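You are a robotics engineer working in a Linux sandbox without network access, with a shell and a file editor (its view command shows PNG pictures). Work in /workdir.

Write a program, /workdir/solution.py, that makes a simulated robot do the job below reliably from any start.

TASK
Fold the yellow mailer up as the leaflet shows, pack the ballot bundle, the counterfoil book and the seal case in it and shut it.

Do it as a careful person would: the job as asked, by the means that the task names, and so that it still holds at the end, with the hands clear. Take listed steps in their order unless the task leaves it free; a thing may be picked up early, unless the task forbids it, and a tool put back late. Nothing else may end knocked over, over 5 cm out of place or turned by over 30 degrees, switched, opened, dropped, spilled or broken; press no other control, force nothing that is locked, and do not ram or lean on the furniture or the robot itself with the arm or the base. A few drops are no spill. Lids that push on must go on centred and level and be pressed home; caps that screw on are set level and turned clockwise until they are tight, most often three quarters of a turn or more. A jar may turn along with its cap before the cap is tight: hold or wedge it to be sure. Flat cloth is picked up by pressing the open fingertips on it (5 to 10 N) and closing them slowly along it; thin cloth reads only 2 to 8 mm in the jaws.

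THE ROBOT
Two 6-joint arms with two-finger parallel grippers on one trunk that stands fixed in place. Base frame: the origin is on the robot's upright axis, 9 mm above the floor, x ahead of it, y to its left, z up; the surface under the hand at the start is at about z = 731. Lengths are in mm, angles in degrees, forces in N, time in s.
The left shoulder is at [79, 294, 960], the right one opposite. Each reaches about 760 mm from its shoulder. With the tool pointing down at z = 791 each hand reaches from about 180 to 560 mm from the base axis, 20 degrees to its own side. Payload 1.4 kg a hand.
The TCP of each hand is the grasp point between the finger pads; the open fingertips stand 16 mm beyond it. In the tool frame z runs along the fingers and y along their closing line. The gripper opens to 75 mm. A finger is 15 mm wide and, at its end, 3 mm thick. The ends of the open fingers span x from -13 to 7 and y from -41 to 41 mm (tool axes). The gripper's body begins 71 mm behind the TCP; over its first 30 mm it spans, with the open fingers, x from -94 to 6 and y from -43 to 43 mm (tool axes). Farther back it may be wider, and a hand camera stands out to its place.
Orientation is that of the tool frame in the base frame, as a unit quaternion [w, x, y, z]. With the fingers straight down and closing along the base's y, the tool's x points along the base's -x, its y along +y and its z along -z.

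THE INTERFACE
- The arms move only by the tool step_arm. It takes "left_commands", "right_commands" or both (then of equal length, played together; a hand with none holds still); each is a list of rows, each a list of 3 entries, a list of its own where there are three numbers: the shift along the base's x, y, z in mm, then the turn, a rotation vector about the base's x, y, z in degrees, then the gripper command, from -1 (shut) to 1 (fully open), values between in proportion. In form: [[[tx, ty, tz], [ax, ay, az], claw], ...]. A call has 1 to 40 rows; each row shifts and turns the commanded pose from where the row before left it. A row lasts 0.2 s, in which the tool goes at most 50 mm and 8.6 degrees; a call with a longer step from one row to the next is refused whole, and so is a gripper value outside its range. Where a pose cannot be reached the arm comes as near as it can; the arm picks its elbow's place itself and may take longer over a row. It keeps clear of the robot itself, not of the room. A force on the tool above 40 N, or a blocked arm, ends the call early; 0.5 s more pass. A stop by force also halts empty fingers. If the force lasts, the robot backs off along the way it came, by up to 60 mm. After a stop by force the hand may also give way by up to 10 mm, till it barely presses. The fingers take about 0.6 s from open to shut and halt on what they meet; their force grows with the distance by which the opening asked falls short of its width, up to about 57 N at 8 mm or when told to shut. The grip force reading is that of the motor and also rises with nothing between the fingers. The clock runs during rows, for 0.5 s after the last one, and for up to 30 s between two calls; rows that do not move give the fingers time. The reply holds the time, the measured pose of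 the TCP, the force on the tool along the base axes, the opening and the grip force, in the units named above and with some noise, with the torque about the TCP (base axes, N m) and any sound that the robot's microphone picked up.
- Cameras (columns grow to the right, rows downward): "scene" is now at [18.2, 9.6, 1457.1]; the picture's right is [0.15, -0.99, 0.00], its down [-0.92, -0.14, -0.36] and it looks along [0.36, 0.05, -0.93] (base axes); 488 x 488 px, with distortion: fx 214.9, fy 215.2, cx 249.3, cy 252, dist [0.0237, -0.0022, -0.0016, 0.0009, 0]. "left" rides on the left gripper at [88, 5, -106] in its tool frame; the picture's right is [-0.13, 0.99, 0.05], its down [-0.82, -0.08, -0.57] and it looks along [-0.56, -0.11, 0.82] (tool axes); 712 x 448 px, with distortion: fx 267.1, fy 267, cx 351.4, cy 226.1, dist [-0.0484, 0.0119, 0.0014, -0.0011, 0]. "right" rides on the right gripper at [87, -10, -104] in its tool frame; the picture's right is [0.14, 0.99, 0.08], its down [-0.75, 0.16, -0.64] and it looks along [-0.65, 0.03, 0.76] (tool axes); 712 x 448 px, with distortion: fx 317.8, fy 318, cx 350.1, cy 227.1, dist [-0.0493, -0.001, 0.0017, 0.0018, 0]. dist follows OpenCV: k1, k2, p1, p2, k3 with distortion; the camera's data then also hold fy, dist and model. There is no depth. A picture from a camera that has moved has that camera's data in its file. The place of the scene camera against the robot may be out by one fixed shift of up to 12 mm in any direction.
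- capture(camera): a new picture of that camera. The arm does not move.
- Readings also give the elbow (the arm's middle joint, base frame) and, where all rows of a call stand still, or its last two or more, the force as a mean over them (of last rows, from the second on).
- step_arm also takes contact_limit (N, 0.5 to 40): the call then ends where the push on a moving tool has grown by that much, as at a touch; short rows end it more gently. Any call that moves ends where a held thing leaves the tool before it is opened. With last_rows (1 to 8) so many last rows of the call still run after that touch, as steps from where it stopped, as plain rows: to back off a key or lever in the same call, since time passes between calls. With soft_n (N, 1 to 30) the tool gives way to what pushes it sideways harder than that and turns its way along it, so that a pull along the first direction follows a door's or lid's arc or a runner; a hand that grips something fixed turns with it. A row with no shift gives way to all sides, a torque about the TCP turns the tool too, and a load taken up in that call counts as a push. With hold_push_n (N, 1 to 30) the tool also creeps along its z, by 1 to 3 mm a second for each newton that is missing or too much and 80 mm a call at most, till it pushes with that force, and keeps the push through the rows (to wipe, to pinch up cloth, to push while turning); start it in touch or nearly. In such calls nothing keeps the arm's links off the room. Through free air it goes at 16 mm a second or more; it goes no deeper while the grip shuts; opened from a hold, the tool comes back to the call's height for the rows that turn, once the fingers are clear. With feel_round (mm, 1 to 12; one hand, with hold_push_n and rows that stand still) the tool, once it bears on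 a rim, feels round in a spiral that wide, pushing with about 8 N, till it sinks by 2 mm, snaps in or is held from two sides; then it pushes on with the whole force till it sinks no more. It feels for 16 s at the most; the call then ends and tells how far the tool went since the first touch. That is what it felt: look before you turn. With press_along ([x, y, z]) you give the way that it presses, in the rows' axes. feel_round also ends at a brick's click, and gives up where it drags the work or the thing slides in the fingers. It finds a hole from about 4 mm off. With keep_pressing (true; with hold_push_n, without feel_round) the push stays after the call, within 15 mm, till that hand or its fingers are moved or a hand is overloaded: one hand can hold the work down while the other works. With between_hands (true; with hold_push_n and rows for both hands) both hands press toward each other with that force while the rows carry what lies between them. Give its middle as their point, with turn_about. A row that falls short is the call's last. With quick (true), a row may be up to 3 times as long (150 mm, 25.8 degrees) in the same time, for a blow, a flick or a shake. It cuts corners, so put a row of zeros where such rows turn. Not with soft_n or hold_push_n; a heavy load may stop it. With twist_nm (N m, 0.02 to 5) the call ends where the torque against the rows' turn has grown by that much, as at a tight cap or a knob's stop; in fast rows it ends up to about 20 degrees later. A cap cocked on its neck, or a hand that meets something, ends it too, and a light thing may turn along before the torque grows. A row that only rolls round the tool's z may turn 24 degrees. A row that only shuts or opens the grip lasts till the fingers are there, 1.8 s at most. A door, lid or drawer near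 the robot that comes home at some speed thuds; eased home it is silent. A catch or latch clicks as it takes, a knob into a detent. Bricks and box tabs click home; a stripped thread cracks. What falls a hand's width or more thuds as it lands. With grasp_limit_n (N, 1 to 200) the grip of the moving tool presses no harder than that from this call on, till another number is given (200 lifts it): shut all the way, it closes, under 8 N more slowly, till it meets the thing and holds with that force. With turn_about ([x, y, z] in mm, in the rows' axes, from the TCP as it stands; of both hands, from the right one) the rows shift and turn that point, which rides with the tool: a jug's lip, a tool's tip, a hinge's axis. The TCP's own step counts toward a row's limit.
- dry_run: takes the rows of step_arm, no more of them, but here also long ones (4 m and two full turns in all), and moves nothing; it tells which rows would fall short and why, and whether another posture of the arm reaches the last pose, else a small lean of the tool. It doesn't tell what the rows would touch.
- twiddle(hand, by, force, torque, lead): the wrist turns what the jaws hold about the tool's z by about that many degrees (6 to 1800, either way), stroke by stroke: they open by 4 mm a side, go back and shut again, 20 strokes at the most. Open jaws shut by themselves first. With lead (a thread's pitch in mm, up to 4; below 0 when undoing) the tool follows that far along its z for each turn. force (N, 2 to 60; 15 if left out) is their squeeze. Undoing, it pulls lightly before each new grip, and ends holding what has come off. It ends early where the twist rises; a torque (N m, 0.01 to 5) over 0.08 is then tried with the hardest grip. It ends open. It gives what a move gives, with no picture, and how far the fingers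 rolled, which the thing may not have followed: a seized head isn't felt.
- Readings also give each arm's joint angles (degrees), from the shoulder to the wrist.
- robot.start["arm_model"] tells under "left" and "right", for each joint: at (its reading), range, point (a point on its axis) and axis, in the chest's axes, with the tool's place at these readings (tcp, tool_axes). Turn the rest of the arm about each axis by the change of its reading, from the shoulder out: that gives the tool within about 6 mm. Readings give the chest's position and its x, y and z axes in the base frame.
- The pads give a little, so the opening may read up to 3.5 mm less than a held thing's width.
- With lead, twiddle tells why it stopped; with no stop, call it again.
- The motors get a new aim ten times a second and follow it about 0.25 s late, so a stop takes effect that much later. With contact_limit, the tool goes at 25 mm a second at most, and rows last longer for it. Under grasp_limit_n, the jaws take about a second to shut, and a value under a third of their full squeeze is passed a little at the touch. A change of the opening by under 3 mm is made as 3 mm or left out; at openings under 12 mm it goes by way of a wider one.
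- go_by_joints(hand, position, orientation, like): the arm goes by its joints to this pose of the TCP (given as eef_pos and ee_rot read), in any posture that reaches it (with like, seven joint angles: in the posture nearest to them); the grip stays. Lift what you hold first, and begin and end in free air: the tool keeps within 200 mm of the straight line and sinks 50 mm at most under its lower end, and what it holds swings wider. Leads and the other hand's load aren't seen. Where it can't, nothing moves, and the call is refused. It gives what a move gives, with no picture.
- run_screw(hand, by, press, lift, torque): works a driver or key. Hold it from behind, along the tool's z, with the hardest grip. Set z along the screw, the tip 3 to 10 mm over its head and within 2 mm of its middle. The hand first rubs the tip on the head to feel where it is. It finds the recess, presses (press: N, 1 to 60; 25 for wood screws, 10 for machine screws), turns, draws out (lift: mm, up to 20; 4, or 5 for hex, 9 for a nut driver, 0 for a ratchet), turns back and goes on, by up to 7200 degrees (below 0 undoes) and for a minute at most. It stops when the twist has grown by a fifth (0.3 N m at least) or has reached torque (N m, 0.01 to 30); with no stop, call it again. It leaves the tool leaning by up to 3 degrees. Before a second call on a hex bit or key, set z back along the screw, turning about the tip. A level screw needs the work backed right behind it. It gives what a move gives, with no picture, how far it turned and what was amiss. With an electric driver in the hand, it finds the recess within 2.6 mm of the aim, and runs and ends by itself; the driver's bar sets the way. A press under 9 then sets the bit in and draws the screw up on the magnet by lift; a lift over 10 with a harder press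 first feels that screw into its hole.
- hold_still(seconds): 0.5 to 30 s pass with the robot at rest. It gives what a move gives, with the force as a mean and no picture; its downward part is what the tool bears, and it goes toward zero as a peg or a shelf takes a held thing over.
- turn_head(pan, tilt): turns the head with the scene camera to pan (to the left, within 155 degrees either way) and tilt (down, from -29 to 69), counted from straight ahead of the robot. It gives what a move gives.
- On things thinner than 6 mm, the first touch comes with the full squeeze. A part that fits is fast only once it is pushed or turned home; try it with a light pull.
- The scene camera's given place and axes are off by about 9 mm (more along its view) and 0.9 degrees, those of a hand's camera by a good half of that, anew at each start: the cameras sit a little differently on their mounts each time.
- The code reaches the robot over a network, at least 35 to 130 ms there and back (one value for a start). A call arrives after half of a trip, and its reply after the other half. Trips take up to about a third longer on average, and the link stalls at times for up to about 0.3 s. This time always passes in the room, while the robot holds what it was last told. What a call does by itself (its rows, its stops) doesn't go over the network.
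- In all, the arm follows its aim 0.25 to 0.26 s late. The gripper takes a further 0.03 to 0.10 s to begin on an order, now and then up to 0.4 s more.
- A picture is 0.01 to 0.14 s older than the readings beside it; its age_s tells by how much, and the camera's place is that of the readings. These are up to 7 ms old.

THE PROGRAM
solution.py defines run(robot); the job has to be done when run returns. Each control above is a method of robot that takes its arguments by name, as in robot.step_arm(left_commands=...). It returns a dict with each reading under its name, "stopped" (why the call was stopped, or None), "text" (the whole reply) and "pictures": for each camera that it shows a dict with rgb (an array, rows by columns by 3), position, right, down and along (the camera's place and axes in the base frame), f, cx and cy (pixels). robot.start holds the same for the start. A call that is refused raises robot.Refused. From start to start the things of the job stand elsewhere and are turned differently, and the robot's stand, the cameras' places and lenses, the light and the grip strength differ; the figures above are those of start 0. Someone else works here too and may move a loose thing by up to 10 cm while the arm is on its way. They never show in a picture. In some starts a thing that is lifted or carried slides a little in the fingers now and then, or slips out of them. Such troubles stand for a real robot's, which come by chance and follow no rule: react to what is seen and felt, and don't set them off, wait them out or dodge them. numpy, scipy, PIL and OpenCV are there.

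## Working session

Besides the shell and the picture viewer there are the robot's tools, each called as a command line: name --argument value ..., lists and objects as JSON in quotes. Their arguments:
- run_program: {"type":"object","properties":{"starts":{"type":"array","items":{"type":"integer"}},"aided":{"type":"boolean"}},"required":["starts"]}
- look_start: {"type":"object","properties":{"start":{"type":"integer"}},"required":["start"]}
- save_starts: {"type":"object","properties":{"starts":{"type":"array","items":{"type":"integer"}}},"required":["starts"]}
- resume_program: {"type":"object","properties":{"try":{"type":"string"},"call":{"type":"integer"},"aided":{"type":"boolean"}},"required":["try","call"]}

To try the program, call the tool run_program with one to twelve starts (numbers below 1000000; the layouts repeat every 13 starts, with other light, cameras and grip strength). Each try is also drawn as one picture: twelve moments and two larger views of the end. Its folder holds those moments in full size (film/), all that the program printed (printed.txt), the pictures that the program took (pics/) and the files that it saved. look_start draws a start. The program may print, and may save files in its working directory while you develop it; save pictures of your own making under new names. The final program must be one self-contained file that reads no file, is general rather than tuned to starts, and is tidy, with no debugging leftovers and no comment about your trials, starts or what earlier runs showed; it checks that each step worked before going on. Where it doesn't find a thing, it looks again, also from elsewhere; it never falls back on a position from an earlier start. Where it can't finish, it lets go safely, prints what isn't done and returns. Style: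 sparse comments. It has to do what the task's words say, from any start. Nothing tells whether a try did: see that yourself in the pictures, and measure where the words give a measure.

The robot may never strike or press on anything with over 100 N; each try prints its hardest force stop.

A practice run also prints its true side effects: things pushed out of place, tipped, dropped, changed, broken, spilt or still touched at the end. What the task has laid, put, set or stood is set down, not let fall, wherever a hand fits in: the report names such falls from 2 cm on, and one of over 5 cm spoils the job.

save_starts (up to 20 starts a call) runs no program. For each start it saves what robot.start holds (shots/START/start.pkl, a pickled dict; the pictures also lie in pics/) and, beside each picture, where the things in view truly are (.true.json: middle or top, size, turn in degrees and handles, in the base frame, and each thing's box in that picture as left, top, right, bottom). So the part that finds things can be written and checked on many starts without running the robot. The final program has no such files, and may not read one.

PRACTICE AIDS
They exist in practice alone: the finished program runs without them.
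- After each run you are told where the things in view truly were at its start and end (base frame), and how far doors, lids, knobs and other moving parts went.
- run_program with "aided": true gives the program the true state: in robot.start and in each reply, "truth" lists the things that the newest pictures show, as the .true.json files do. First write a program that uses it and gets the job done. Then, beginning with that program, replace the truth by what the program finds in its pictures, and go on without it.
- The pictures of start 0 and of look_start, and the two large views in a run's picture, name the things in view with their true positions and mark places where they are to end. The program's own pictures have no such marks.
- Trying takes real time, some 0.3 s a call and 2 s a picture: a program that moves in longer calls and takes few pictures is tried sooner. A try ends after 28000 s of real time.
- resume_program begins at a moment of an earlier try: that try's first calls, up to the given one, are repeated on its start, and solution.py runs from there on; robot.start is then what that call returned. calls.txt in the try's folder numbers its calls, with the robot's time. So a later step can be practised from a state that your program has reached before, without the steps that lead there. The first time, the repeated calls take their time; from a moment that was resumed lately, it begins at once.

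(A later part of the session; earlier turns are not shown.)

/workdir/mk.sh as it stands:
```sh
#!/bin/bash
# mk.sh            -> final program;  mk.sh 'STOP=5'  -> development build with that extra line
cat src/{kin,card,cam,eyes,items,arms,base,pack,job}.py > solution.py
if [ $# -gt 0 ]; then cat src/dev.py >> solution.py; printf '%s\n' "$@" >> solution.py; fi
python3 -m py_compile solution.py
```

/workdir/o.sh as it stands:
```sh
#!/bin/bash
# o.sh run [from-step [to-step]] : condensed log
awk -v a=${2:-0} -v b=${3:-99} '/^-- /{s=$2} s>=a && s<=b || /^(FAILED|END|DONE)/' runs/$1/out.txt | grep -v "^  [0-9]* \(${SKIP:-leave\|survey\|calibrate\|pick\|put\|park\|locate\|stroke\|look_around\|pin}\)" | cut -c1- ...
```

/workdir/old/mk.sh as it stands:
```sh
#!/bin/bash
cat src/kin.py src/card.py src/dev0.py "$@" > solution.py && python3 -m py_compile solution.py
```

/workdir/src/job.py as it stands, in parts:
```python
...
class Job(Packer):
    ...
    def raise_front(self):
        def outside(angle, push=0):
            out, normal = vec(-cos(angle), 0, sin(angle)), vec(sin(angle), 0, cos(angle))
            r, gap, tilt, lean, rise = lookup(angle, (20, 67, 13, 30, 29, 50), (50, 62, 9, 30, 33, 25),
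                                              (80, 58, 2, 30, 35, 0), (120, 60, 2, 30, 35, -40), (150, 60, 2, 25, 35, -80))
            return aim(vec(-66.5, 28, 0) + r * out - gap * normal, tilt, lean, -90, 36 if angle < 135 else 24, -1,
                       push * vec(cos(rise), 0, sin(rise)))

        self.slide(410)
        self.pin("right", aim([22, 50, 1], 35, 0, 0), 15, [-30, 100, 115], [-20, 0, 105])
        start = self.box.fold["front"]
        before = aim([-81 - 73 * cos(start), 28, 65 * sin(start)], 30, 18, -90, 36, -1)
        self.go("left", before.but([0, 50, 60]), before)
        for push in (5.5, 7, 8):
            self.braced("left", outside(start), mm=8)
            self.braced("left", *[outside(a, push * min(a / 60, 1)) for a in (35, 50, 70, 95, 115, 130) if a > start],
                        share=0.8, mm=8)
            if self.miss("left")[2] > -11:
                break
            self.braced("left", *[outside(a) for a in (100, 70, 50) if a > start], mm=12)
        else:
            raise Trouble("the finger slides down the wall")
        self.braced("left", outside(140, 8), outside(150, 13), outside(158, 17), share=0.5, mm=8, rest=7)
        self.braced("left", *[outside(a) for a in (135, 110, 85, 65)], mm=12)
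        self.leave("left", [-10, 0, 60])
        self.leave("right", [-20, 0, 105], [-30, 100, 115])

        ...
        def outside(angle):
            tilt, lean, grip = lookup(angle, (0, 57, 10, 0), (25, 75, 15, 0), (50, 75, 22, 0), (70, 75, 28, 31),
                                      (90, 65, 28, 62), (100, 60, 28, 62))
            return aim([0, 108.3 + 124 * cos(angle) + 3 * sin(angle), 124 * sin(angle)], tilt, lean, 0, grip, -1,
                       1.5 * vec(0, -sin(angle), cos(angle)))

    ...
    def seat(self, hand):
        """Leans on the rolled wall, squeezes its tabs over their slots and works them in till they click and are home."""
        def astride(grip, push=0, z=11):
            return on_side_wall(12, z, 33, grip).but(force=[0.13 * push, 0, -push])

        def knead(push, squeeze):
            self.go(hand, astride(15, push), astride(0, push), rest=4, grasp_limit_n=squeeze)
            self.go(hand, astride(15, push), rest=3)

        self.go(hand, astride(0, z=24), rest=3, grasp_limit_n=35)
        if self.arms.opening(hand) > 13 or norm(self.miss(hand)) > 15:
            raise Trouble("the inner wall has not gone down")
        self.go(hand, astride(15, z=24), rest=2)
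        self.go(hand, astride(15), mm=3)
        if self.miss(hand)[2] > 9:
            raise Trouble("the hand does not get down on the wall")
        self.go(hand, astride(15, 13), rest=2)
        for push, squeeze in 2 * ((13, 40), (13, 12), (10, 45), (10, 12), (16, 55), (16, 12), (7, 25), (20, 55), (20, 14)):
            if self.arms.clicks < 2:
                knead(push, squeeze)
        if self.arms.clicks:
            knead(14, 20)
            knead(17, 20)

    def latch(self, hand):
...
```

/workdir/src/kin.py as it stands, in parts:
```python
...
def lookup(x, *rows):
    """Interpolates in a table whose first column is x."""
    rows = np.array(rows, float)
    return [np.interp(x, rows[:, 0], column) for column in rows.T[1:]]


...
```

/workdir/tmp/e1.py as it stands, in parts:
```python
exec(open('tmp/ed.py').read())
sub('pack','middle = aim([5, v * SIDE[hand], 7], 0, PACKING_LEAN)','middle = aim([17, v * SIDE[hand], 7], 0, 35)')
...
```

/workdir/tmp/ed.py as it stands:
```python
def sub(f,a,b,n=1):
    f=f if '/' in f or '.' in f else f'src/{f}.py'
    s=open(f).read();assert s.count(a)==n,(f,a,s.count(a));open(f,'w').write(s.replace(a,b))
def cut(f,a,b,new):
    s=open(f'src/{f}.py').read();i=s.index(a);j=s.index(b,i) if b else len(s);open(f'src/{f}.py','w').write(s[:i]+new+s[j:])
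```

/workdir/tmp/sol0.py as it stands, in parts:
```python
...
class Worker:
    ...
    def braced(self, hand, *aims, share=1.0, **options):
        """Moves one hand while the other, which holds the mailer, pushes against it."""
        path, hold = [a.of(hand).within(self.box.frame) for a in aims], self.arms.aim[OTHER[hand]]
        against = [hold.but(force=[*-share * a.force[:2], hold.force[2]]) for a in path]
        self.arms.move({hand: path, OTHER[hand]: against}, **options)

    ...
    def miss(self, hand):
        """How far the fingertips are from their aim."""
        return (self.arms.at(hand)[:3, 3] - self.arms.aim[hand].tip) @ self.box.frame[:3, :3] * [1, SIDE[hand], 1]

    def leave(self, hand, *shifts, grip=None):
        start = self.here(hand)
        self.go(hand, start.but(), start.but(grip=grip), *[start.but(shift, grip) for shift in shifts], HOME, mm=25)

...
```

```bash
cd /workdir && for d in runs/093* runs/095*; do echo -n "$(./o.sh ${d#runs/} 4 4 | grep -o 'lw=[0-9]*/' | tr '\n' ' ')| "; done; echo; for r in 098_start104 098_start105 098_start109 098_start108 098_start110; do echo $r; ./o.sh $r 11 11 | grep  "knead\|click" | sed 's/l\[12 105 11\]//; s/knead//; s/box\[[^]]*\]//' | cut -c1-80 | tr -d '\n'; echo; done; for r in 098_start101 098_start110 098_start111 098_start104; do ./o.sh $r 4 4 | grep lift_wing | tail -3; done
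```

```text
lw=10/ | lw=11/ | lw=10/ | lw=22/ | lw=22/ | lw=22/ | lw=9/ | lw=9/ | lw=10/ | lw=11/ | lw=26/ | lw=26/ | lw=0/ lw=0/ lw=0/ | lw=23/ | lw=22/ | lw=25/ | lw=24/ | lw=7/ lw=34/ | 
098_start104
  244  e[1 2 1]F[-3 1 18]g9  li=108  >> 245 ['heard: click, click']  245  e[1 1 0]F[-2 -1 16]g14  lt=82 li=97  246  e[1 2 -1]F[-2 1 18]g9    247  e[1 1 -1]F[0 -1 16]g15    248  e[1 2 -2]F[-1 0 20]g9  lt=85  249  e[1 1 -2]F[-1 -1 19]g15  li=94
098_start105
  287  e[-1 1 -1]F[-3 2 16]g9  lt=71  288  e[-1 -1 -1]F[-1 0 17]g15    289  e[-1 1 -1]F[-2 1 16]g9    290  e[-1 -1 -1]F[0 -1 15]g15    291  e[-1 0 0]F[-1 1 14]g9    292  e[-1 -1 0]F[0 0 14]g15    293  e[-1 0 0]F[-1 1 14]g9    294  e[0 -2 0]F[0 -1 12]g15    296  e[-1 0 -2]F[0 0 20]g8    297  e[-2 -2 -2]F[-1 0 19]g15    298  e[-2 0 -2]F[-1 0 17]g9    >> 299 ['heard: click, click']  299  e[-2 -2 -3]F[-1 -1 16]g15  lt=83 li=96  300  e[-2 0 -3]F[-1 -1 16]g9    301  e[-2 -2 -2]F[1 -1 15]g15    302  e[-3 -1 -3]F[0 0 19]g9    303  e[-3 -2 -3]F[0 -1 16]g15  
098_start109
  280  e[0 4 0]F[-3 0 16]g9  lt=75  >> 281 ['heard: click, click']  281  e[0 3 -1]F[-2 -1 16]g14  lt=82 li=98  282  e[0 4 -1]F[-2 1 17]g9    283  e[0 2 -1]F[-1 -2 15]g14    284  e[-1 4 -2]F[-2 0 20]g9    285  e[-1 2 -2]F[-1 0 19]g14  lt=84 li=95
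098_start108
  277  e[0 2 1]F[-2 -1 16]g9  lt=72 li=108  >> 278 ['heard: click, click']  278  e[0 0 -1]F[0 -1 16]g14  lt=85 li=95  279  e[0 1 -1]F[0 0 17]g9    280  e[0 0 -1]F[0 0 16]g15    281  e[-1 2 -2]F[-1 0 20]g9  lt=89 li=92  282  e[-1 1 -2]F[0 0 20]g15 t2 li=88
098_start110
  >> 308 ['heard: click, click']  311  e[-5 -2 -3]F[0 1 17]g9  lt=88 li=93  312  e[-5 -2 -3]F[0 -1 15]g15    313  e[-6 -1 -5]F[-1 1 20]g9  lt=90 li=90  314  e[-6 -1 -4]F[0 -1 20]g15  
  211 lift_wing l[210 161 -5]e[-6 2 7]F[-5 1 5]g20 box[-1 -1 0] 
  213 lift_wing l[210 151 2]e[-5 -6 1]F[-3 5 2]g20 box[-1 -1 0] 
  214 lift_wing l[210 124 55]e[-12 -34 -6]F[0 1 -1]g20 box[-1 -1 0] lw=11
  95 lift_wing l[210 161 -5]e[-3 0 6]F[-3 1 3]g20 box[-1 -1 0] 
  97 lift_wing l[210 151 2]e[-2 -5 1]F[-1 7 4]g20 box[-1 -1 0] 
  98 lift_wing l[210 124 54]e[-7 -33 2]F[-2 0 0]g20 box[-1 -1 0] lw=11
  63 lift_wing l[210 161 -5]e[-2 2 8]F[-2 1 4]g21 box[-1 -1 0] 
  65 lift_wing l[210 151 3]e[-3 -6 2]F[-4 6 2]g21 box[-1 -1 0] 
  66 lift_wing l[210 124 55]e[-9 -33 -3]F[0 0 -1]g21 box[0 -1 0] lw=10
  70 lift_wing l[210 161 -5]e[-2 0 8]F[-1 0 5]g20 box[-2 -1 0] 
  72 lift_wing l[210 151 3]e[-4 -5 1]F[-2 7 2]g21 box[-2 -1 0] 
  73 lift_wing l[210 124 55]e[-4 -2 0]F[-2 6 3]g21 box[-2 -1 0] lw=53
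```

```bash
cd /workdir && ./o.sh 098_start103 12 12 | grep -v "clamp\|tow\|let_go" | cut -c1-130 | head -48; ./o.sh 098_start101 6 6 | cut -c1-150 | head -24
```

```text
-- 12 roll the right wall in
 * 383 see 0.98 [408 3 0] box[2 -1 0]
  384 second_side l[-12 108 45]e[-6 5 -5]F[2 -2 -1]g9 box[-2 2 0]t7 
  385 reach_under_side r[-25 280 20]e[-4 -2 0]F[0 0 0]g0 box[-2 2 0]t7 
  386 reach_under_side r[-25 235 20]e[0 2 0]F[1 1 -1]g0 box[-2 2 0]t7 
  387 second_side l[-12 102 44]e[-7 5 -5]F[-1 2 5]g9 box[0 2 0] ro=10 rt=6 ri=5
 * 389 see 0.95 [406 5 0] box[2 1 0] b=90/88
  390 roll_over r[0 115 96]e[2 -2 4]F[0 2 -1]g62 l[-10 100 44]e[-5 3 -5]F[-2 2 5]g9 box[5 1 1] rbe=90 ro=90
  391 roll_over r[8 84 55]e[-3 -1 -2]F[-2 0 1]g62 l[-10 100 44]e[-5 4 -5]F[-1 2 6]g9 box[5 1 1] rt=96 ri=11
  392 roll_in r[8 104 24]e[5 -3 9]F[0 -1 6]g9 box[6 3 1] rfe=90 rt=69 ri=111
  393 seat r[12 105 24]e[2 -2 9]F[-2 -1 5]g9 box[7 3 1] 
  394 seat r[12 105 24]e[3 -3 9]F[0 -1 1]g15 box[7 3 1] rt=71 ri=103
  395 seat r[12 105 11]e[4 -4 7]F[-1 0 4]g15 box[7 3 1] 
  398 seat r[12 105 11]e[3 -4 1]F[0 0 14]g15 box[7 3 1] 
  399 knead r[12 105 11]e[3 -2 1]F[-1 0 15]g9 box[7 3 1] ri=109
  400 knead r[12 105 11]e[3 -4 1]F[-1 0 16]g14 box[7 3 1] 
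  401 knead r[12 105 11]e[3 -3 1]F[-1 1 17]g10 box[7 3 1] rt=69
  402 knead r[12 105 11]e[3 -4 1]F[0 -1 15]g15 box[7 3 1] 
  403 knead r[12 105 11]e[3 -2 1]F[0 0 12]g9 box[7 3 1] 
  404 knead r[12 105 11]e[3 -4 1]F[0 -1 13]g15 box[7 3 1] 
  405 knead r[12 105 11]e[2 -3 1]F[-1 2 16]g10 box[7 3 1] 
  406 knead r[12 105 11]e[3 -4 1]F[0 0 13]g15 box[7 3 1] 
  407 knead r[12 105 11]e[2 -2 0]F[0 -1 18]g9 box[7 3 1] 
  408 knead r[12 105 11]e[2 -3 0]F[-2 1 22]g15 box[7 3 1] 
  409 knead r[12 105 11]e[2 -3 0]F[-1 3 22]g10 box[7 3 1] 
  410 knead r[12 105 11]e[2 -4 0]F[0 -1 21]g15 box[7 3 1] 
  411 knead r[12 105 11]e[3 -3 1]F[-1 2 15]g10 box[7 3 1] 
  412 knead r[12 105 11]e[3 -4 1]F[-1 0 13]g15 box[7 2 1] 
  414 knead r[12 105 11]e[1 -1 -1]F[-1 -2 22]g9 box[7 3 1] 
  415 knead r[12 105 11]e[1 -2 -2]F[-1 0 24]g14 box[7 3 1] 
  416 knead r[12 105 11]e[1 -2 -1]F[0 2 25]g11 box[7 3 1] 
  417 knead r[12 105 11]e[1 -3 -1]F[0 1 22]g15 box[7 2 1] 
  418 knead r[12 105 11]e[2 -2 0]F[0 -1 16]g9 box[7 3 1] 
  419 knead r[12 105 11]e[2 -4 0]F[0 -1 17]g15 box[7 3 1] 
  420 knead r[12 105 11]e[2 -2 0]F[-1 2 17]g10 box[7 3 1] 
  421 knead r[12 105 11]e[2 -4 0]F[-1 1 16]g15 box[7 2 1] 
  422 knead r[12 105 11]e[2 -2 1]F[2 -1 13]g9 box[7 2 1] 
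  423 knead r[12 105 11]e[3 -4 1]F[-2 1 15]g15 box[7 2 1] 
  424 knead r[12 105 11]e[3 -2 1]F[-2 1 14]g10 box[7 2 1] 
  425 knead r[12 105 11]e[3 -4 1]F[0 1 16]g15 box[7 2 1] 
  >> 426 ['stopped in row 5 (right hand): the force on the tool passed its limit at 40 N (the readings are from after the stop); t
  426 knead r[17 103 14]e[0 0 0]F[0 -1 5]g9 box[7 2 1] 
  427 latch r[8 147 71]e[-6 2 -8]F[1 0 1]g68 box[7 2 1] 
!! latch the right wall: the tabs do not click
 * 437 see 0.99 [411 7 1] box[1 -1 0] f=87/87 b=90/nan ro=90/90 rt=78/69 ri=46/110
 * 442 see 0.97 [411 3 0] box[3 -1 0] rt=79/69
  443 roll_over r[8 151 69]e[-4 -2 -2]F[-1 0 1]g68 box[2 -1 0] 
  444 roll_over r[8 80 55]e[-8 5 -11]F[-2 1 0]g62 l[-15 102 44]e[-5 1 -3]F[1 1 2]g9 box[2 -1 0] 
-- 6 raise the front wall
 * 245 see 0.98 [406 0 -1] box[-1 0 0]
 * 250 see 0.99 [407 1 -1] box[-2 -1 0]
  251 raise_front l[-133 31 27]e[-1 1 -3]F[-1 0 1]g36 box[-2 -1 0] 
  252 raise_front l[-118 32 18]e[-3 2 -5]F[0 0 1]g36 r[21 51 1]e[2 5 -2]F[-2 1 18]g0 box[-2 -1 0] 
  253 raise_front l[-15 33 56]e[-19 6 -15]F[-9 2 8]g37 r[21 51 1]e[2 3 -3]F[1 1 16]g0 box[1 1 -1] f=116
  254 raise_front l[-98 33 50]e[-1 2 -4]F[1 -1 1]g36 r[21 51 1]e[3 3 -2]F[-1 1 18]g0 box[1 1 -1] f=57
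  255 raise_front l[-118 32 18]e[3 -2 2]F[1 0 1]g36 r[21 51 1]e[3 3 -2]F[-2 1 17]g0 box[1 1 -1] f=34
  257 raise_front l[-15 33 56]e[-2 14 -14]F[-2 0 0]g36 r[21 51 1]e[1 3 -2]F[2 2 16]g0 box[1 1 -2] f=57
  258 raise_front l[-98 33 50]e[4 0 1]F[1 0 1]g36 r[21 51 1]e[3 3 -2]F[-1 1 17]g0 box[1 1 -1] f=37
  259 raise_front l[-118 32 18]e[4 -3 3]F[0 0 2]g36 r[21 51 1]e[3 3 -2]F[-1 1 18]g0 box[1 1 -1] f=5
  261 raise_front l[-15 33 56]e[-4 17 -16]F[0 -1 1]g36 r[21 51 1]e[1 3 -2]F[2 1 17]g0 box[1 1 -2] f=26
  262 raise_front l[-98 33 50]e[-2 2 -3]F[0 0 1]g36 r[21 51 1]e[3 3 -2]F[-1 1 17]g0 box[1 1 -2] 
!! fold the front: the finger slides down the wall
  263 let_go l[-100 35 47]e[-1 0 -1]F[0 0 2]g51 box[1 1 -2] 
  264 let_go r[24 54 -1]e[1 -8 8]F[-1 0 4]g15 box[1 1 -1] f=24
  265 let_go l[-128 56 83]e[0 -3 2]F[2 0 -1]g51 box[1 1 -1] f=26
  266 let_go r[26 77 46]e[0 1 -3]F[2 -1 -1]g15 box[1 1 -1] 
  267 let_go l[-128 83 130]e[-1 -2 2]F[0 0 -1]g51 box[1 1 -1] 
  268 let_go r[26 109 130]e[2 1 -1]F[0 0 -1]g15 box[1 1 -1] 
 * 272 see 0.98 [409 2 -2] box[-2 0 1] f=26/26 lfe=-1/0 rfe=-1/0
 * 277 see 0.99 [410 3 -2] box[-2 -1 1]
  278 raise_front l[-130 31 33]e[-2 1 -2]F[-1 3 1]g36 box[-2 -1 1] 
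  279 raise_front l[-116 32 25]e[-4 1 -4]F[0 -1 1]g36 r[21 51 1]e[-2 5 -2]F[-3 1 18]g0 box[-2 -1 1] 
```

```bash
cd /workdir && for d in runs/088* runs/091* runs/093* runs/095* runs/096* runs/098*; do echo "${d#runs/} L$((${d##*start}%13)): $(./o.sh ${d#runs/} 6 6 | grep 'raise_front l\[-15 33 56\]' | sed 's/.*l\[-15 33 56\]e\(\[[^]]*\]\).*box\[[^]]*\]/\1/' | sed 's/ [lr]fe=[-0-9]*//g' | tr '\n' ' ') => $(./o.sh ${d#runs/} 6 6 | grep -o ' f=[0-9]*/[0-9]*' | tr -d '\n')"; done | awk 'length>30' | cut -c1-160
```

```text
088_start27 L1: [0 -2 -3] f=132  =>  f=82/84
088_start28 L2: [-1 -2 -3] f=132  =>  f=82/83
088_start30 L4: [-14 7 -14] f=122 [-1 12 -9] f=60 [5 -1 2] f=134  =>  f=50/50 f=86/88
088_start42 L3: [-1 0 -1] f=131  =>  f=84/86
088_start44 L5: [1 -2 -2] f=132  =>  f=83/84
088_start61 L9: [-1 2 -6] f=133  =>  f=82/84
091_start74 L9: [-4 3 -7] f=130  =>  f=83/84
091_start75 L10: [0 2 -3] f=132  =>  f=82/84
091_start76 L11: [2 -1 -3] f=134  =>  f=82/83
091_start77 L12: [-19 6 -17] f=114 [1 9 -10] f=58 [5 -2 3] f=133  =>  f=44/44 f=86/88
093_start78 L0: [1 -1 -2] f=132  =>  f=82/83
093_start79 L1: [-1 -1 -2] f=132  =>  f=83/84
093_start80 L2: [-3 0 -6] f=130  =>  f=82/84
093_start81 L3: [0 2 -4] f=134  =>  f=85/86
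093_start82 L4: [2 -2 -2] f=133  =>  f=83/84
093_start83 L5: [0 1 -3] f=133  =>  f=83/85
093_start84 L6: [-1 0 -2] f=130  =>  f=82/84
093_start85 L7: [-21 6 -16] f=112 [-3 13 -12] f=56 [-4 14 -15] f=25 [3 -2 1] f=133  =>  f=24/25 f=82/84
093_start86 L8: [-6 3 -8] f=129  =>  f=82/84
093_start88 L10: [0 0 -2] f=132  =>  f=82/84
095_start100 L9: [0 3 -3] f=131  =>  f=82/84
095_start87 L9: [-1 3 -4] f=133  =>  f=84/85
095_start90 L12: [0 1 -3] f=130  =>  f=81/83
095_start91 L0: [1 2 -2] f=132  =>  f=83/85
095_start92 L1: [1 0 -2] f=131  =>  f=82/84
095_start93 L2: [1 0 -2] f=133  =>  f=83/85
095_start96 L5: [2 1 -4] f=134  =>  f=83/84
096_start89 L11: [2 1 -3] f=130  =>  f=80/82
098_start101 L10: [-19 6 -15] f=116 [-2 14 -14] f=57 [-4 17 -16] f=26 [4 -3 2] f=134  =>  f=26/26 f=84/86
098_start102 L11: [2 1 -2] f=132  =>  f=82/84
098_start103 L12: [1 0 -3] f=131  =>  f=82/84
098_start104 L0: [0 1 -2] f=132  =>  f=83/84
098_start105 L1: [-2 1 -3] f=130  =>  f=82/83
098_start106 L2: [0 -1 -3] f=133  =>  f=83/85
098_start107 L3: [2 1 -2] f=133  =>  f=81/83
098_start108 L4: [1 0 -1] f=131  =>  f=83/84
098_start109 L5: [1 1 -3] f=131  =>  f=82/84
098_start110 L6: [-13 5 -13] f=123 [-2 15 -15] f=61 [-3 18 -17] f=29 [3 0 1] f=133  =>  f=29/29 f=85/87
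098_start111 L7: [1 -1 -3] f=131  =>  f=81/83
098_start112 L8: [-1 3 -5] f=133  =>  f=83/85
```

```bash
cd /workdir && python3 - <<'EOF'
exec(open('tmp/ed.py').read())
cut('job','        for push in (5.5, 7, 8):','        self.leave("left", [-10, 0, 60])','''        push, = lookup(start, (30, 5.5), (60, 7.5))
        self.braced("left", outside(start), mm=8)
        self.braced("left", *[outside(a, push * min(a / 60, 1)) for a in (35, 50, 70, 95, 115, 130) if a > start],
                    share=0.8, mm=8)
        if self.miss("left")[2] > -11:
            self.braced("left", outside(140, 8), outside(150, 13), outside(158, 17), share=0.5, mm=8, rest=7)
        self.braced("left", *[outside(a) for a in (135, 110, 85, 65)], mm=12)
''')
sub('job','''            knead(14, 20)
            knead(17, 20)
''','''            for push in (14, 17, 20):
                knead(push, 20)
''')
EOF
./mk.sh 'ONCE=3' 'STOP=7'; grep '== 5' runs/098_start101/out.txt runs/098_start110/out.txt runs/093_start85/out.txt;  grep '== 10' runs/098_start104/out.txt runs/098_start105/out.txt runs/098_start109/out.txt
```

```text
runs/098_start101/out.txt:== 5 call 235 t=364
runs/098_start110/out.txt:== 5 call 119 t=192
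runs/093_start85/out.txt:== 5 call 127 t=200
runs/098_start104/out.txt:== 10 call 216 t=416
runs/098_start105/out.txt:== 10 call 258 t=463
runs/098_start109/out.txt:== 10 call 252 t=469
```

resume_program --try "098_start110" --call 119 --aided true

```text
start 110: the program ran to its end; ended at 242 s after 30 calls; force stops 0; side effects: none; picture: runs/099_start110/film.png
truly, at the start (base frame, mm): yellow mailer middle [305.0, -95.0, 734.0], turned -77.0 degrees; ballot bundle middle [440.0, 167.0, 741.0], turned -73.0 degrees; yellow mailer inside top [309.0, -94.0, 736.0], turned -77.0 degrees; counterfoil book middle [233.0, 263.0, 741.0], turned -50.0 degrees; seal case middle [394.0, -409.0, 741.0], turned -104.0 degrees; yellow mailer right outer wall middle [337.0, -236.0, 734.0], turned to -0.0 degrees (shut 90.0, open 0.0); yellow mailer right wall top middle [346.0, -275.0, 734.0], turned to 0.0 degrees (shut 90.0, open 0.0); yellow mailer left wall top middle [264.0, 85.0, 734.0], turned to 0.0 degrees (shut 90.0, open 0.0); yellow mailer left back ear middle [374.0, 59.0, 734.0], turned to 0.0 degrees (shut 90.0, open 0.0); yellow mailer left outer wall middle [273.0, 47.0, 734.0], turned to 0.0 degrees (shut 90.0, open 0.0); yellow mailer left inner wall middle [256.0, 124.0, 734.0], turned to 0.0 degrees (shut 90.0, open 0.0); yellow mailer right inner wall middle [354.0, -313.0, 734.0], turned to 0.0 degrees (shut 90.0, open 0.0); yellow mailer right front ear middle [236.0, -249.0, 734.0], turned to -0.0 degrees (shut 90.0, open 0.0); yellow mailer right back ear middle [434.0, -204.0, 734.0], turned to 0.0 degrees (shut 90.0, open 0.0); yellow mailer left lid wing middle [478.0, 72.0, 734.0], turned to 0.0 degrees (shut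 90.0, open 0.0); yellow mailer front wall middle [205.0, -117.0, 734.0], turned to 0.0 degrees (shut 90.0, open 0.0)
truly, at the end (base frame, mm): yellow mailer middle [409.0, 5.0, 734.0], turned -92.0 degrees; ballot bundle middle [515.0, 366.0, 741.0], turned 9.0 degrees; yellow mailer inside top [413.0, 5.0, 736.0], turned -92.0 degrees; counterfoil book middle [337.0, 437.0, 741.0], turned 27.0 degrees; seal case middle [394.0, -409.0, 741.0], turned -104.0 degrees; yellow mailer left front ear middle [327.0, 138.0, 767.0], turned to -34.2 degrees (shut 90.0, open 0.0); yellow mailer right inner wall middle [402.0, -219.0, 734.0], turned to 0.1 degrees (shut 90.0, open 0.0); yellow mailer left inner wall middle [417.0, 229.0, 734.0], turned to 0.1 degrees (shut 90.0, open 0.0); yellow mailer right front ear middle [318.0, -122.0, 767.0], turned to -34.2 degrees (shut 90.0, open 0.0); yellow mailer right wall top middle [403.0, -180.0, 734.0], turned to -0.1 degrees (shut 90.0, open 0.0); yellow mailer left wall top middle [416.0, 190.0, 734.0], turned to -0.1 degrees (shut 90.0, open 0.0); yellow mailer right outer wall middle [404.0, -140.0, 734.0], turned to 0.0 degrees (shut 90.0, open 0.0); yellow mailer left outer wall middle [414.0, 150.0, 734.0], turned to 0.0 degrees (shut 90.0, open 0.0); yellow mailer right back ear middle [506.0, -133.0, 734.0], turned to 0.0 degrees (shut 90.0, open 0.0); yellow mailer left back ear middle [516.0, 137.0, 734.0], turned to 0.0 degrees (shut 90.0, open 0.0); yellow mailer front wall middle [339.0, 8.0, 770.0], turned to 83.6 degrees (shut 90.0, open 0.0)
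truly, parts that move: yellow mailer right outer wall turns from 90 (shut) to 0 (open) degrees: -0 at the start, -0 to 2.2 on the way, 0 at the end; yellow mailer right wall top turns from 90 (shut) to 0 (open) degrees: 0 at the start, -0.1 to 0.1 on the way, -0.1 at the end; yellow mailer left wall top turns from 90 (shut) to 0 (open) degrees: 0 at the start, -0.1 to 0 on the way, -0.1 at the end; yellow mailer left back ear turns from 90 (shut) to 0 (open) degrees: 0 at the start, 0 to 0 on the way, 0 at the end; yellow mailer left outer wall turns from 90 (shut) to 0 (open) degrees: 0 at the start, 0 to 2.2 on the way, 0 at the end; yellow mailer left inner wall turns from 90 (shut) to 0 (open) degrees: 0 at the start, 0 to 0.1 on the way, 0.1 at the end; yellow mailer right inner wall turns from 90 (shut) to 0 (open) degrees: 0 at the start, 0 to 0.1 on the way, 0.1 at the end; yellow mailer right front ear turns from 90 (shut) to 0 (open) degrees: -0 at the start, -70.7 to -0 on the way, -34.2 at the end
```

resume_program --try "093_start85" --call 127 --aided true

```text
start 85: the program ran to its end; ended at 283 s after 46 calls; force stops 0; side effects: none; picture: runs/100_start85/film.png
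truly, at the start (base frame, mm): yellow mailer middle [408.0, 133.0, 749.0], turned -112.0 degrees; ballot bundle middle [374.0, -290.0, 755.0], turned 0.0 degrees; yellow mailer inside top [411.0, 131.0, 750.0], turned -112.0 degrees; counterfoil book middle [297.0, 485.0, 755.0], turned 135.0 degrees; seal case middle [449.0, 475.0, 755.0], turned -91.0 degrees; yellow mailer right front ear middle [262.0, 46.0, 749.0], turned to -0.0 degrees (shut 90.0, open 0.0); yellow mailer left front ear middle [365.0, 296.0, 749.0], turned to -0.0 degrees (shut 90.0, open 0.0); yellow mailer right outer wall middle [353.0, -1.0, 749.0], turned to -0.0 degrees (shut 90.0, open 0.0); yellow mailer right wall top middle [338.0, -38.0, 749.0], turned to 0.0 degrees (shut 90.0, open 0.0); yellow mailer right inner wall middle [323.0, -75.0, 749.0], turned to 0.0 degrees (shut 90.0, open 0.0); yellow mailer front wall middle [313.0, 172.0, 749.0], turned to 0.0 degrees (shut 90.0, open 0.0); yellow mailer left outer wall middle [463.0, 267.0, 749.0], turned to 0.0 degrees (shut 90.0, open 0.0); yellow mailer left wall top middle [478.0, 304.0, 749.0], turned to 0.0 degrees (shut 90.0, open 0.0); yellow mailer left inner wall middle [492.0, 340.0, 749.0], turned to 0.0 degrees (shut 90.0, open 0.0); yellow mailer right back ear middle [451.0, -31.0, 749.0], turned to 0.0 degrees (shut 90.0, open 0.0); yellow mailer back wall middle [503.0, 94.0, 749.0], turned to -0.0 degrees (shut 90.0, open 0.0)
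truly, at the end (base frame, mm): yellow mailer middle [406.0, 41.0, 749.0], turned -89.0 degrees; ballot bundle middle [430.0, -326.0, 755.0], turned -4.0 degrees; yellow mailer inside top [410.0, 41.0, 750.0], turned -89.0 degrees; counterfoil book middle [297.0, 485.0, 755.0], turned 135.0 degrees; seal case middle [449.0, 475.0, 755.0], turned -91.0 degrees; yellow mailer left front ear middle [318.0, 169.0, 783.0], turned to -36.4 degrees (shut 90.0, open 0.0); yellow mailer left inner wall middle [403.0, 265.0, 749.0], turned to 0.1 degrees (shut 90.0, open 0.0); yellow mailer left wall top middle [404.0, 226.0, 749.0], turned to -0.1 degrees (shut 90.0, open 0.0); yellow mailer left outer wall middle [404.0, 186.0, 749.0], turned to 0.1 degrees (shut 90.0, open 0.0); yellow mailer right inner wall middle [410.0, -183.0, 749.0], turned to 0.1 degrees (shut 90.0, open 0.0); yellow mailer right wall top middle [409.0, -144.0, 749.0], turned to -0.1 degrees (shut 90.0, open 0.0); yellow mailer right front ear middle [322.0, -89.0, 783.0], turned to -36.4 degrees (shut 90.0, open 0.0); yellow mailer right outer wall middle [408.0, -104.0, 749.0], turned to 0.0 degrees (shut 90.0, open 0.0); yellow mailer left back ear middle [506.0, 178.0, 749.0], turned to 0.0 degrees (shut 90.0, open 0.0); yellow mailer front wall middle [338.0, 40.0, 785.0], turned to 86.9 degrees (shut 90.0, open 0.0); yellow mailer right back ear middle [510.0, -92.0, 749.0], turned to 0.0 degrees (shut 90.0, open 0.0)
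truly, parts that move: yellow mailer right front ear turns from 90 (shut) to 0 (open) degrees: -0 at the start, -73.4 to -0 on the way, -36.4 at the end; yellow mailer left front ear turns from 90 (shut) to 0 (open) degrees: -0 at the start, -73.4 to 0.3 on the way, -36.4 at the end; yellow mailer right outer wall turns from 90 (shut) to 0 (open) degrees: -0 at the start, -0 to 2.1 on the way, 0 at the end; yellow mailer right wall top turns from 90 (shut) to 0 (open) degrees: 0 at the start, -0.1 to 0 on the way, -0.1 at the end; yellow mailer right inner wall turns from 90 (shut) to 0 (open) degrees: 0 at the start, 0 to 0.1 on the way, 0.1 at the end; yellow mailer front wall turns from 90 (shut) to 0 (open) degrees: 0 at the start, 0 to 160.1 on the way, 86.9 at the end; yellow mailer left outer wall turns from 90 (shut) to 0 (open) degrees: 0 at the start, 0 to 2.1 on the way, 0.1 at the end; yellow mailer left wall top turns from 90 (shut) to 0 (open) degrees: 0 at the start, -0.1 to 0.1 on the way, -0.1 at the end
```

```bash
cd /workdir && for r in 099_start110 100_start85; do ./o.sh $r 6 6 | cut -c1-150 | head -24; done; ./mk.sh 'ONCE=3' 'STOP=13'
```

```text
-- 6 raise the front wall
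 * 129 see 0.98 [408 0 0] box[-1 -1 0]
 * 134 see 0.98 [409 1 0] box[-3 -2 0]
  135 raise_front l[-132 31 27]e[-1 1 -2]F[-1 1 2]g36 box[-3 -2 0] 
  136 raise_front l[-118 32 18]e[-3 1 -4]F[0 1 2]g36 r[21 51 1]e[-3 4 -4]F[0 0 15]g0 box[-3 -2 0] 
  137 raise_front l[-15 33 56]e[-1 0 -3]F[-3 -1 4]g36 r[21 51 1]e[-5 1 -4]F[0 0 14]g0 box[0 0 -2] f=130
  141 raise_front l[-2 31 31]e[-7 1 -5]F[-4 0 13]g23 r[21 51 1]e[-3 1 -4]F[0 0 16]g0 box[0 0 -2] f=159 lfe=-71 rfe=-71
  142 raise_front l[-82 33 61]e[0 0 1]F[0 0 -1]g36 r[21 51 1]e[-2 2 -4]F[-1 0 16]g0 box[0 0 -2] f=84 lfe=-34 rfe=-34
 * 148 see 0.97 [411 1 -2] box[-1 -1 0] f=82/84 lfe=-32/-34 rfe=-35/-34
== 6 call 149 t=242
DONE
END f=84 lfe=-34 lw=14 rfe=-34 wall 58
-- 6 raise the front wall
 * 137 see 0.98 [405 37 2] box[-1 0 -1]
 * 142 see 0.97 [406 38 2] box[-1 -2 -1]
  143 raise_front l[-132 31 27]e[-2 2 -2]F[-1 2 1]g37 box[-1 -2 -1] 
  144 raise_front l[-118 32 19]e[-2 2 -3]F[0 0 0]g37 r[22 51 1]e[-2 5 -3]F[0 0 16]g0 box[-1 -2 -1] 
  145 raise_front l[-15 33 56]e[-12 6 -12]F[-6 1 4]g37 r[22 51 1]e[-3 3 -3]F[3 1 14]g0 box[1 -1 -2] f=125
  146 raise_front l[-82 33 61]e[-2 1 0]F[1 -2 0]g36 r[22 51 1]e[-2 4 -3]F[1 1 17]g0 box[1 -1 -2] f=64
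 * 152 see 0.96 [408 38 1] box[-1 0 0] f=64/64 lfe=1/0 rfe=-0/0
 * 157 see 0.91 [410 39 1] box[-4 -2 -1]
  158 raise_front l[-98 31 62]e[-4 4 -5]F[-1 1 1]g37 box[-4 -2 -1] 
  159 raise_front l[-85 33 59]e[-2 1 -3]F[1 0 2]g37 r[20 51 1]e[-2 5 -3]F[-2 0 16]g0 box[-4 -2 -1] 
  161 raise_front l[-15 33 56]e[7 -1 4]F[-3 1 4]g37 r[20 51 1]e[-5 3 -3]F[2 1 12]g0 box[-4 -2 -1] f=136
  165 raise_front l[-2 31 31]e[1 -6 0]F[-2 0 13]g23 r[20 51 1]e[-4 3 -3]F[1 0 17]g0 box[-3 -1 -1] f=160 lfe=-73 rfe=-73
  166 raise_front l[-82 33 61]e[1 -1 2]F[1 0 -1]g36 r[20 51 1]e[-3 4 -3]F[0 1 17]g0 box[-3 -1 -1] f=87 lfe=-36 rfe=-36
 * 172 see 0.98 [408 39 0] box[-1 -1 0] f=85/87 lfe=-35/-36 rfe=-37/-36
== 6 call 173 t=283
DONE
END f=87 lfe=-36 lw=12 rfe=-36 wall 104
```

```bash
cd /workdir && ls && cat mk.sh && wc -l src/*.py solution.py
```

```text
__pycache__
crop.py
exp
fake.py
last.sh
lid.sh
mk.sh
o.sh
old
pics
runs
s.sh
sheet.py
shots
solution.py
src
start0
tmp
v.sh
#!/bin/bash
# mk.sh            -> final program;  mk.sh 'STOP=5'  -> development build with that extra line
cat src/{kin,card,cam,eyes,items,arms,base,pack,job}.py > solution.py
if [ $# -gt 0 ]; then cat src/dev.py >> solution.py; printf '%s\n' "$@" >> solution.py; fi
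python3 -m py_compile solution.py
   153 src/arms.py
    94 src/base.py
   110 src/cam.py
    86 src/card.py
   111 src/dev.py
   202 src/dev0.py
   140 src/eyes.py
    83 src/items.py
   529 src/job.py
   171 src/kin.py
   264 src/pack.py
  1743 solution.py
  3686 total
```

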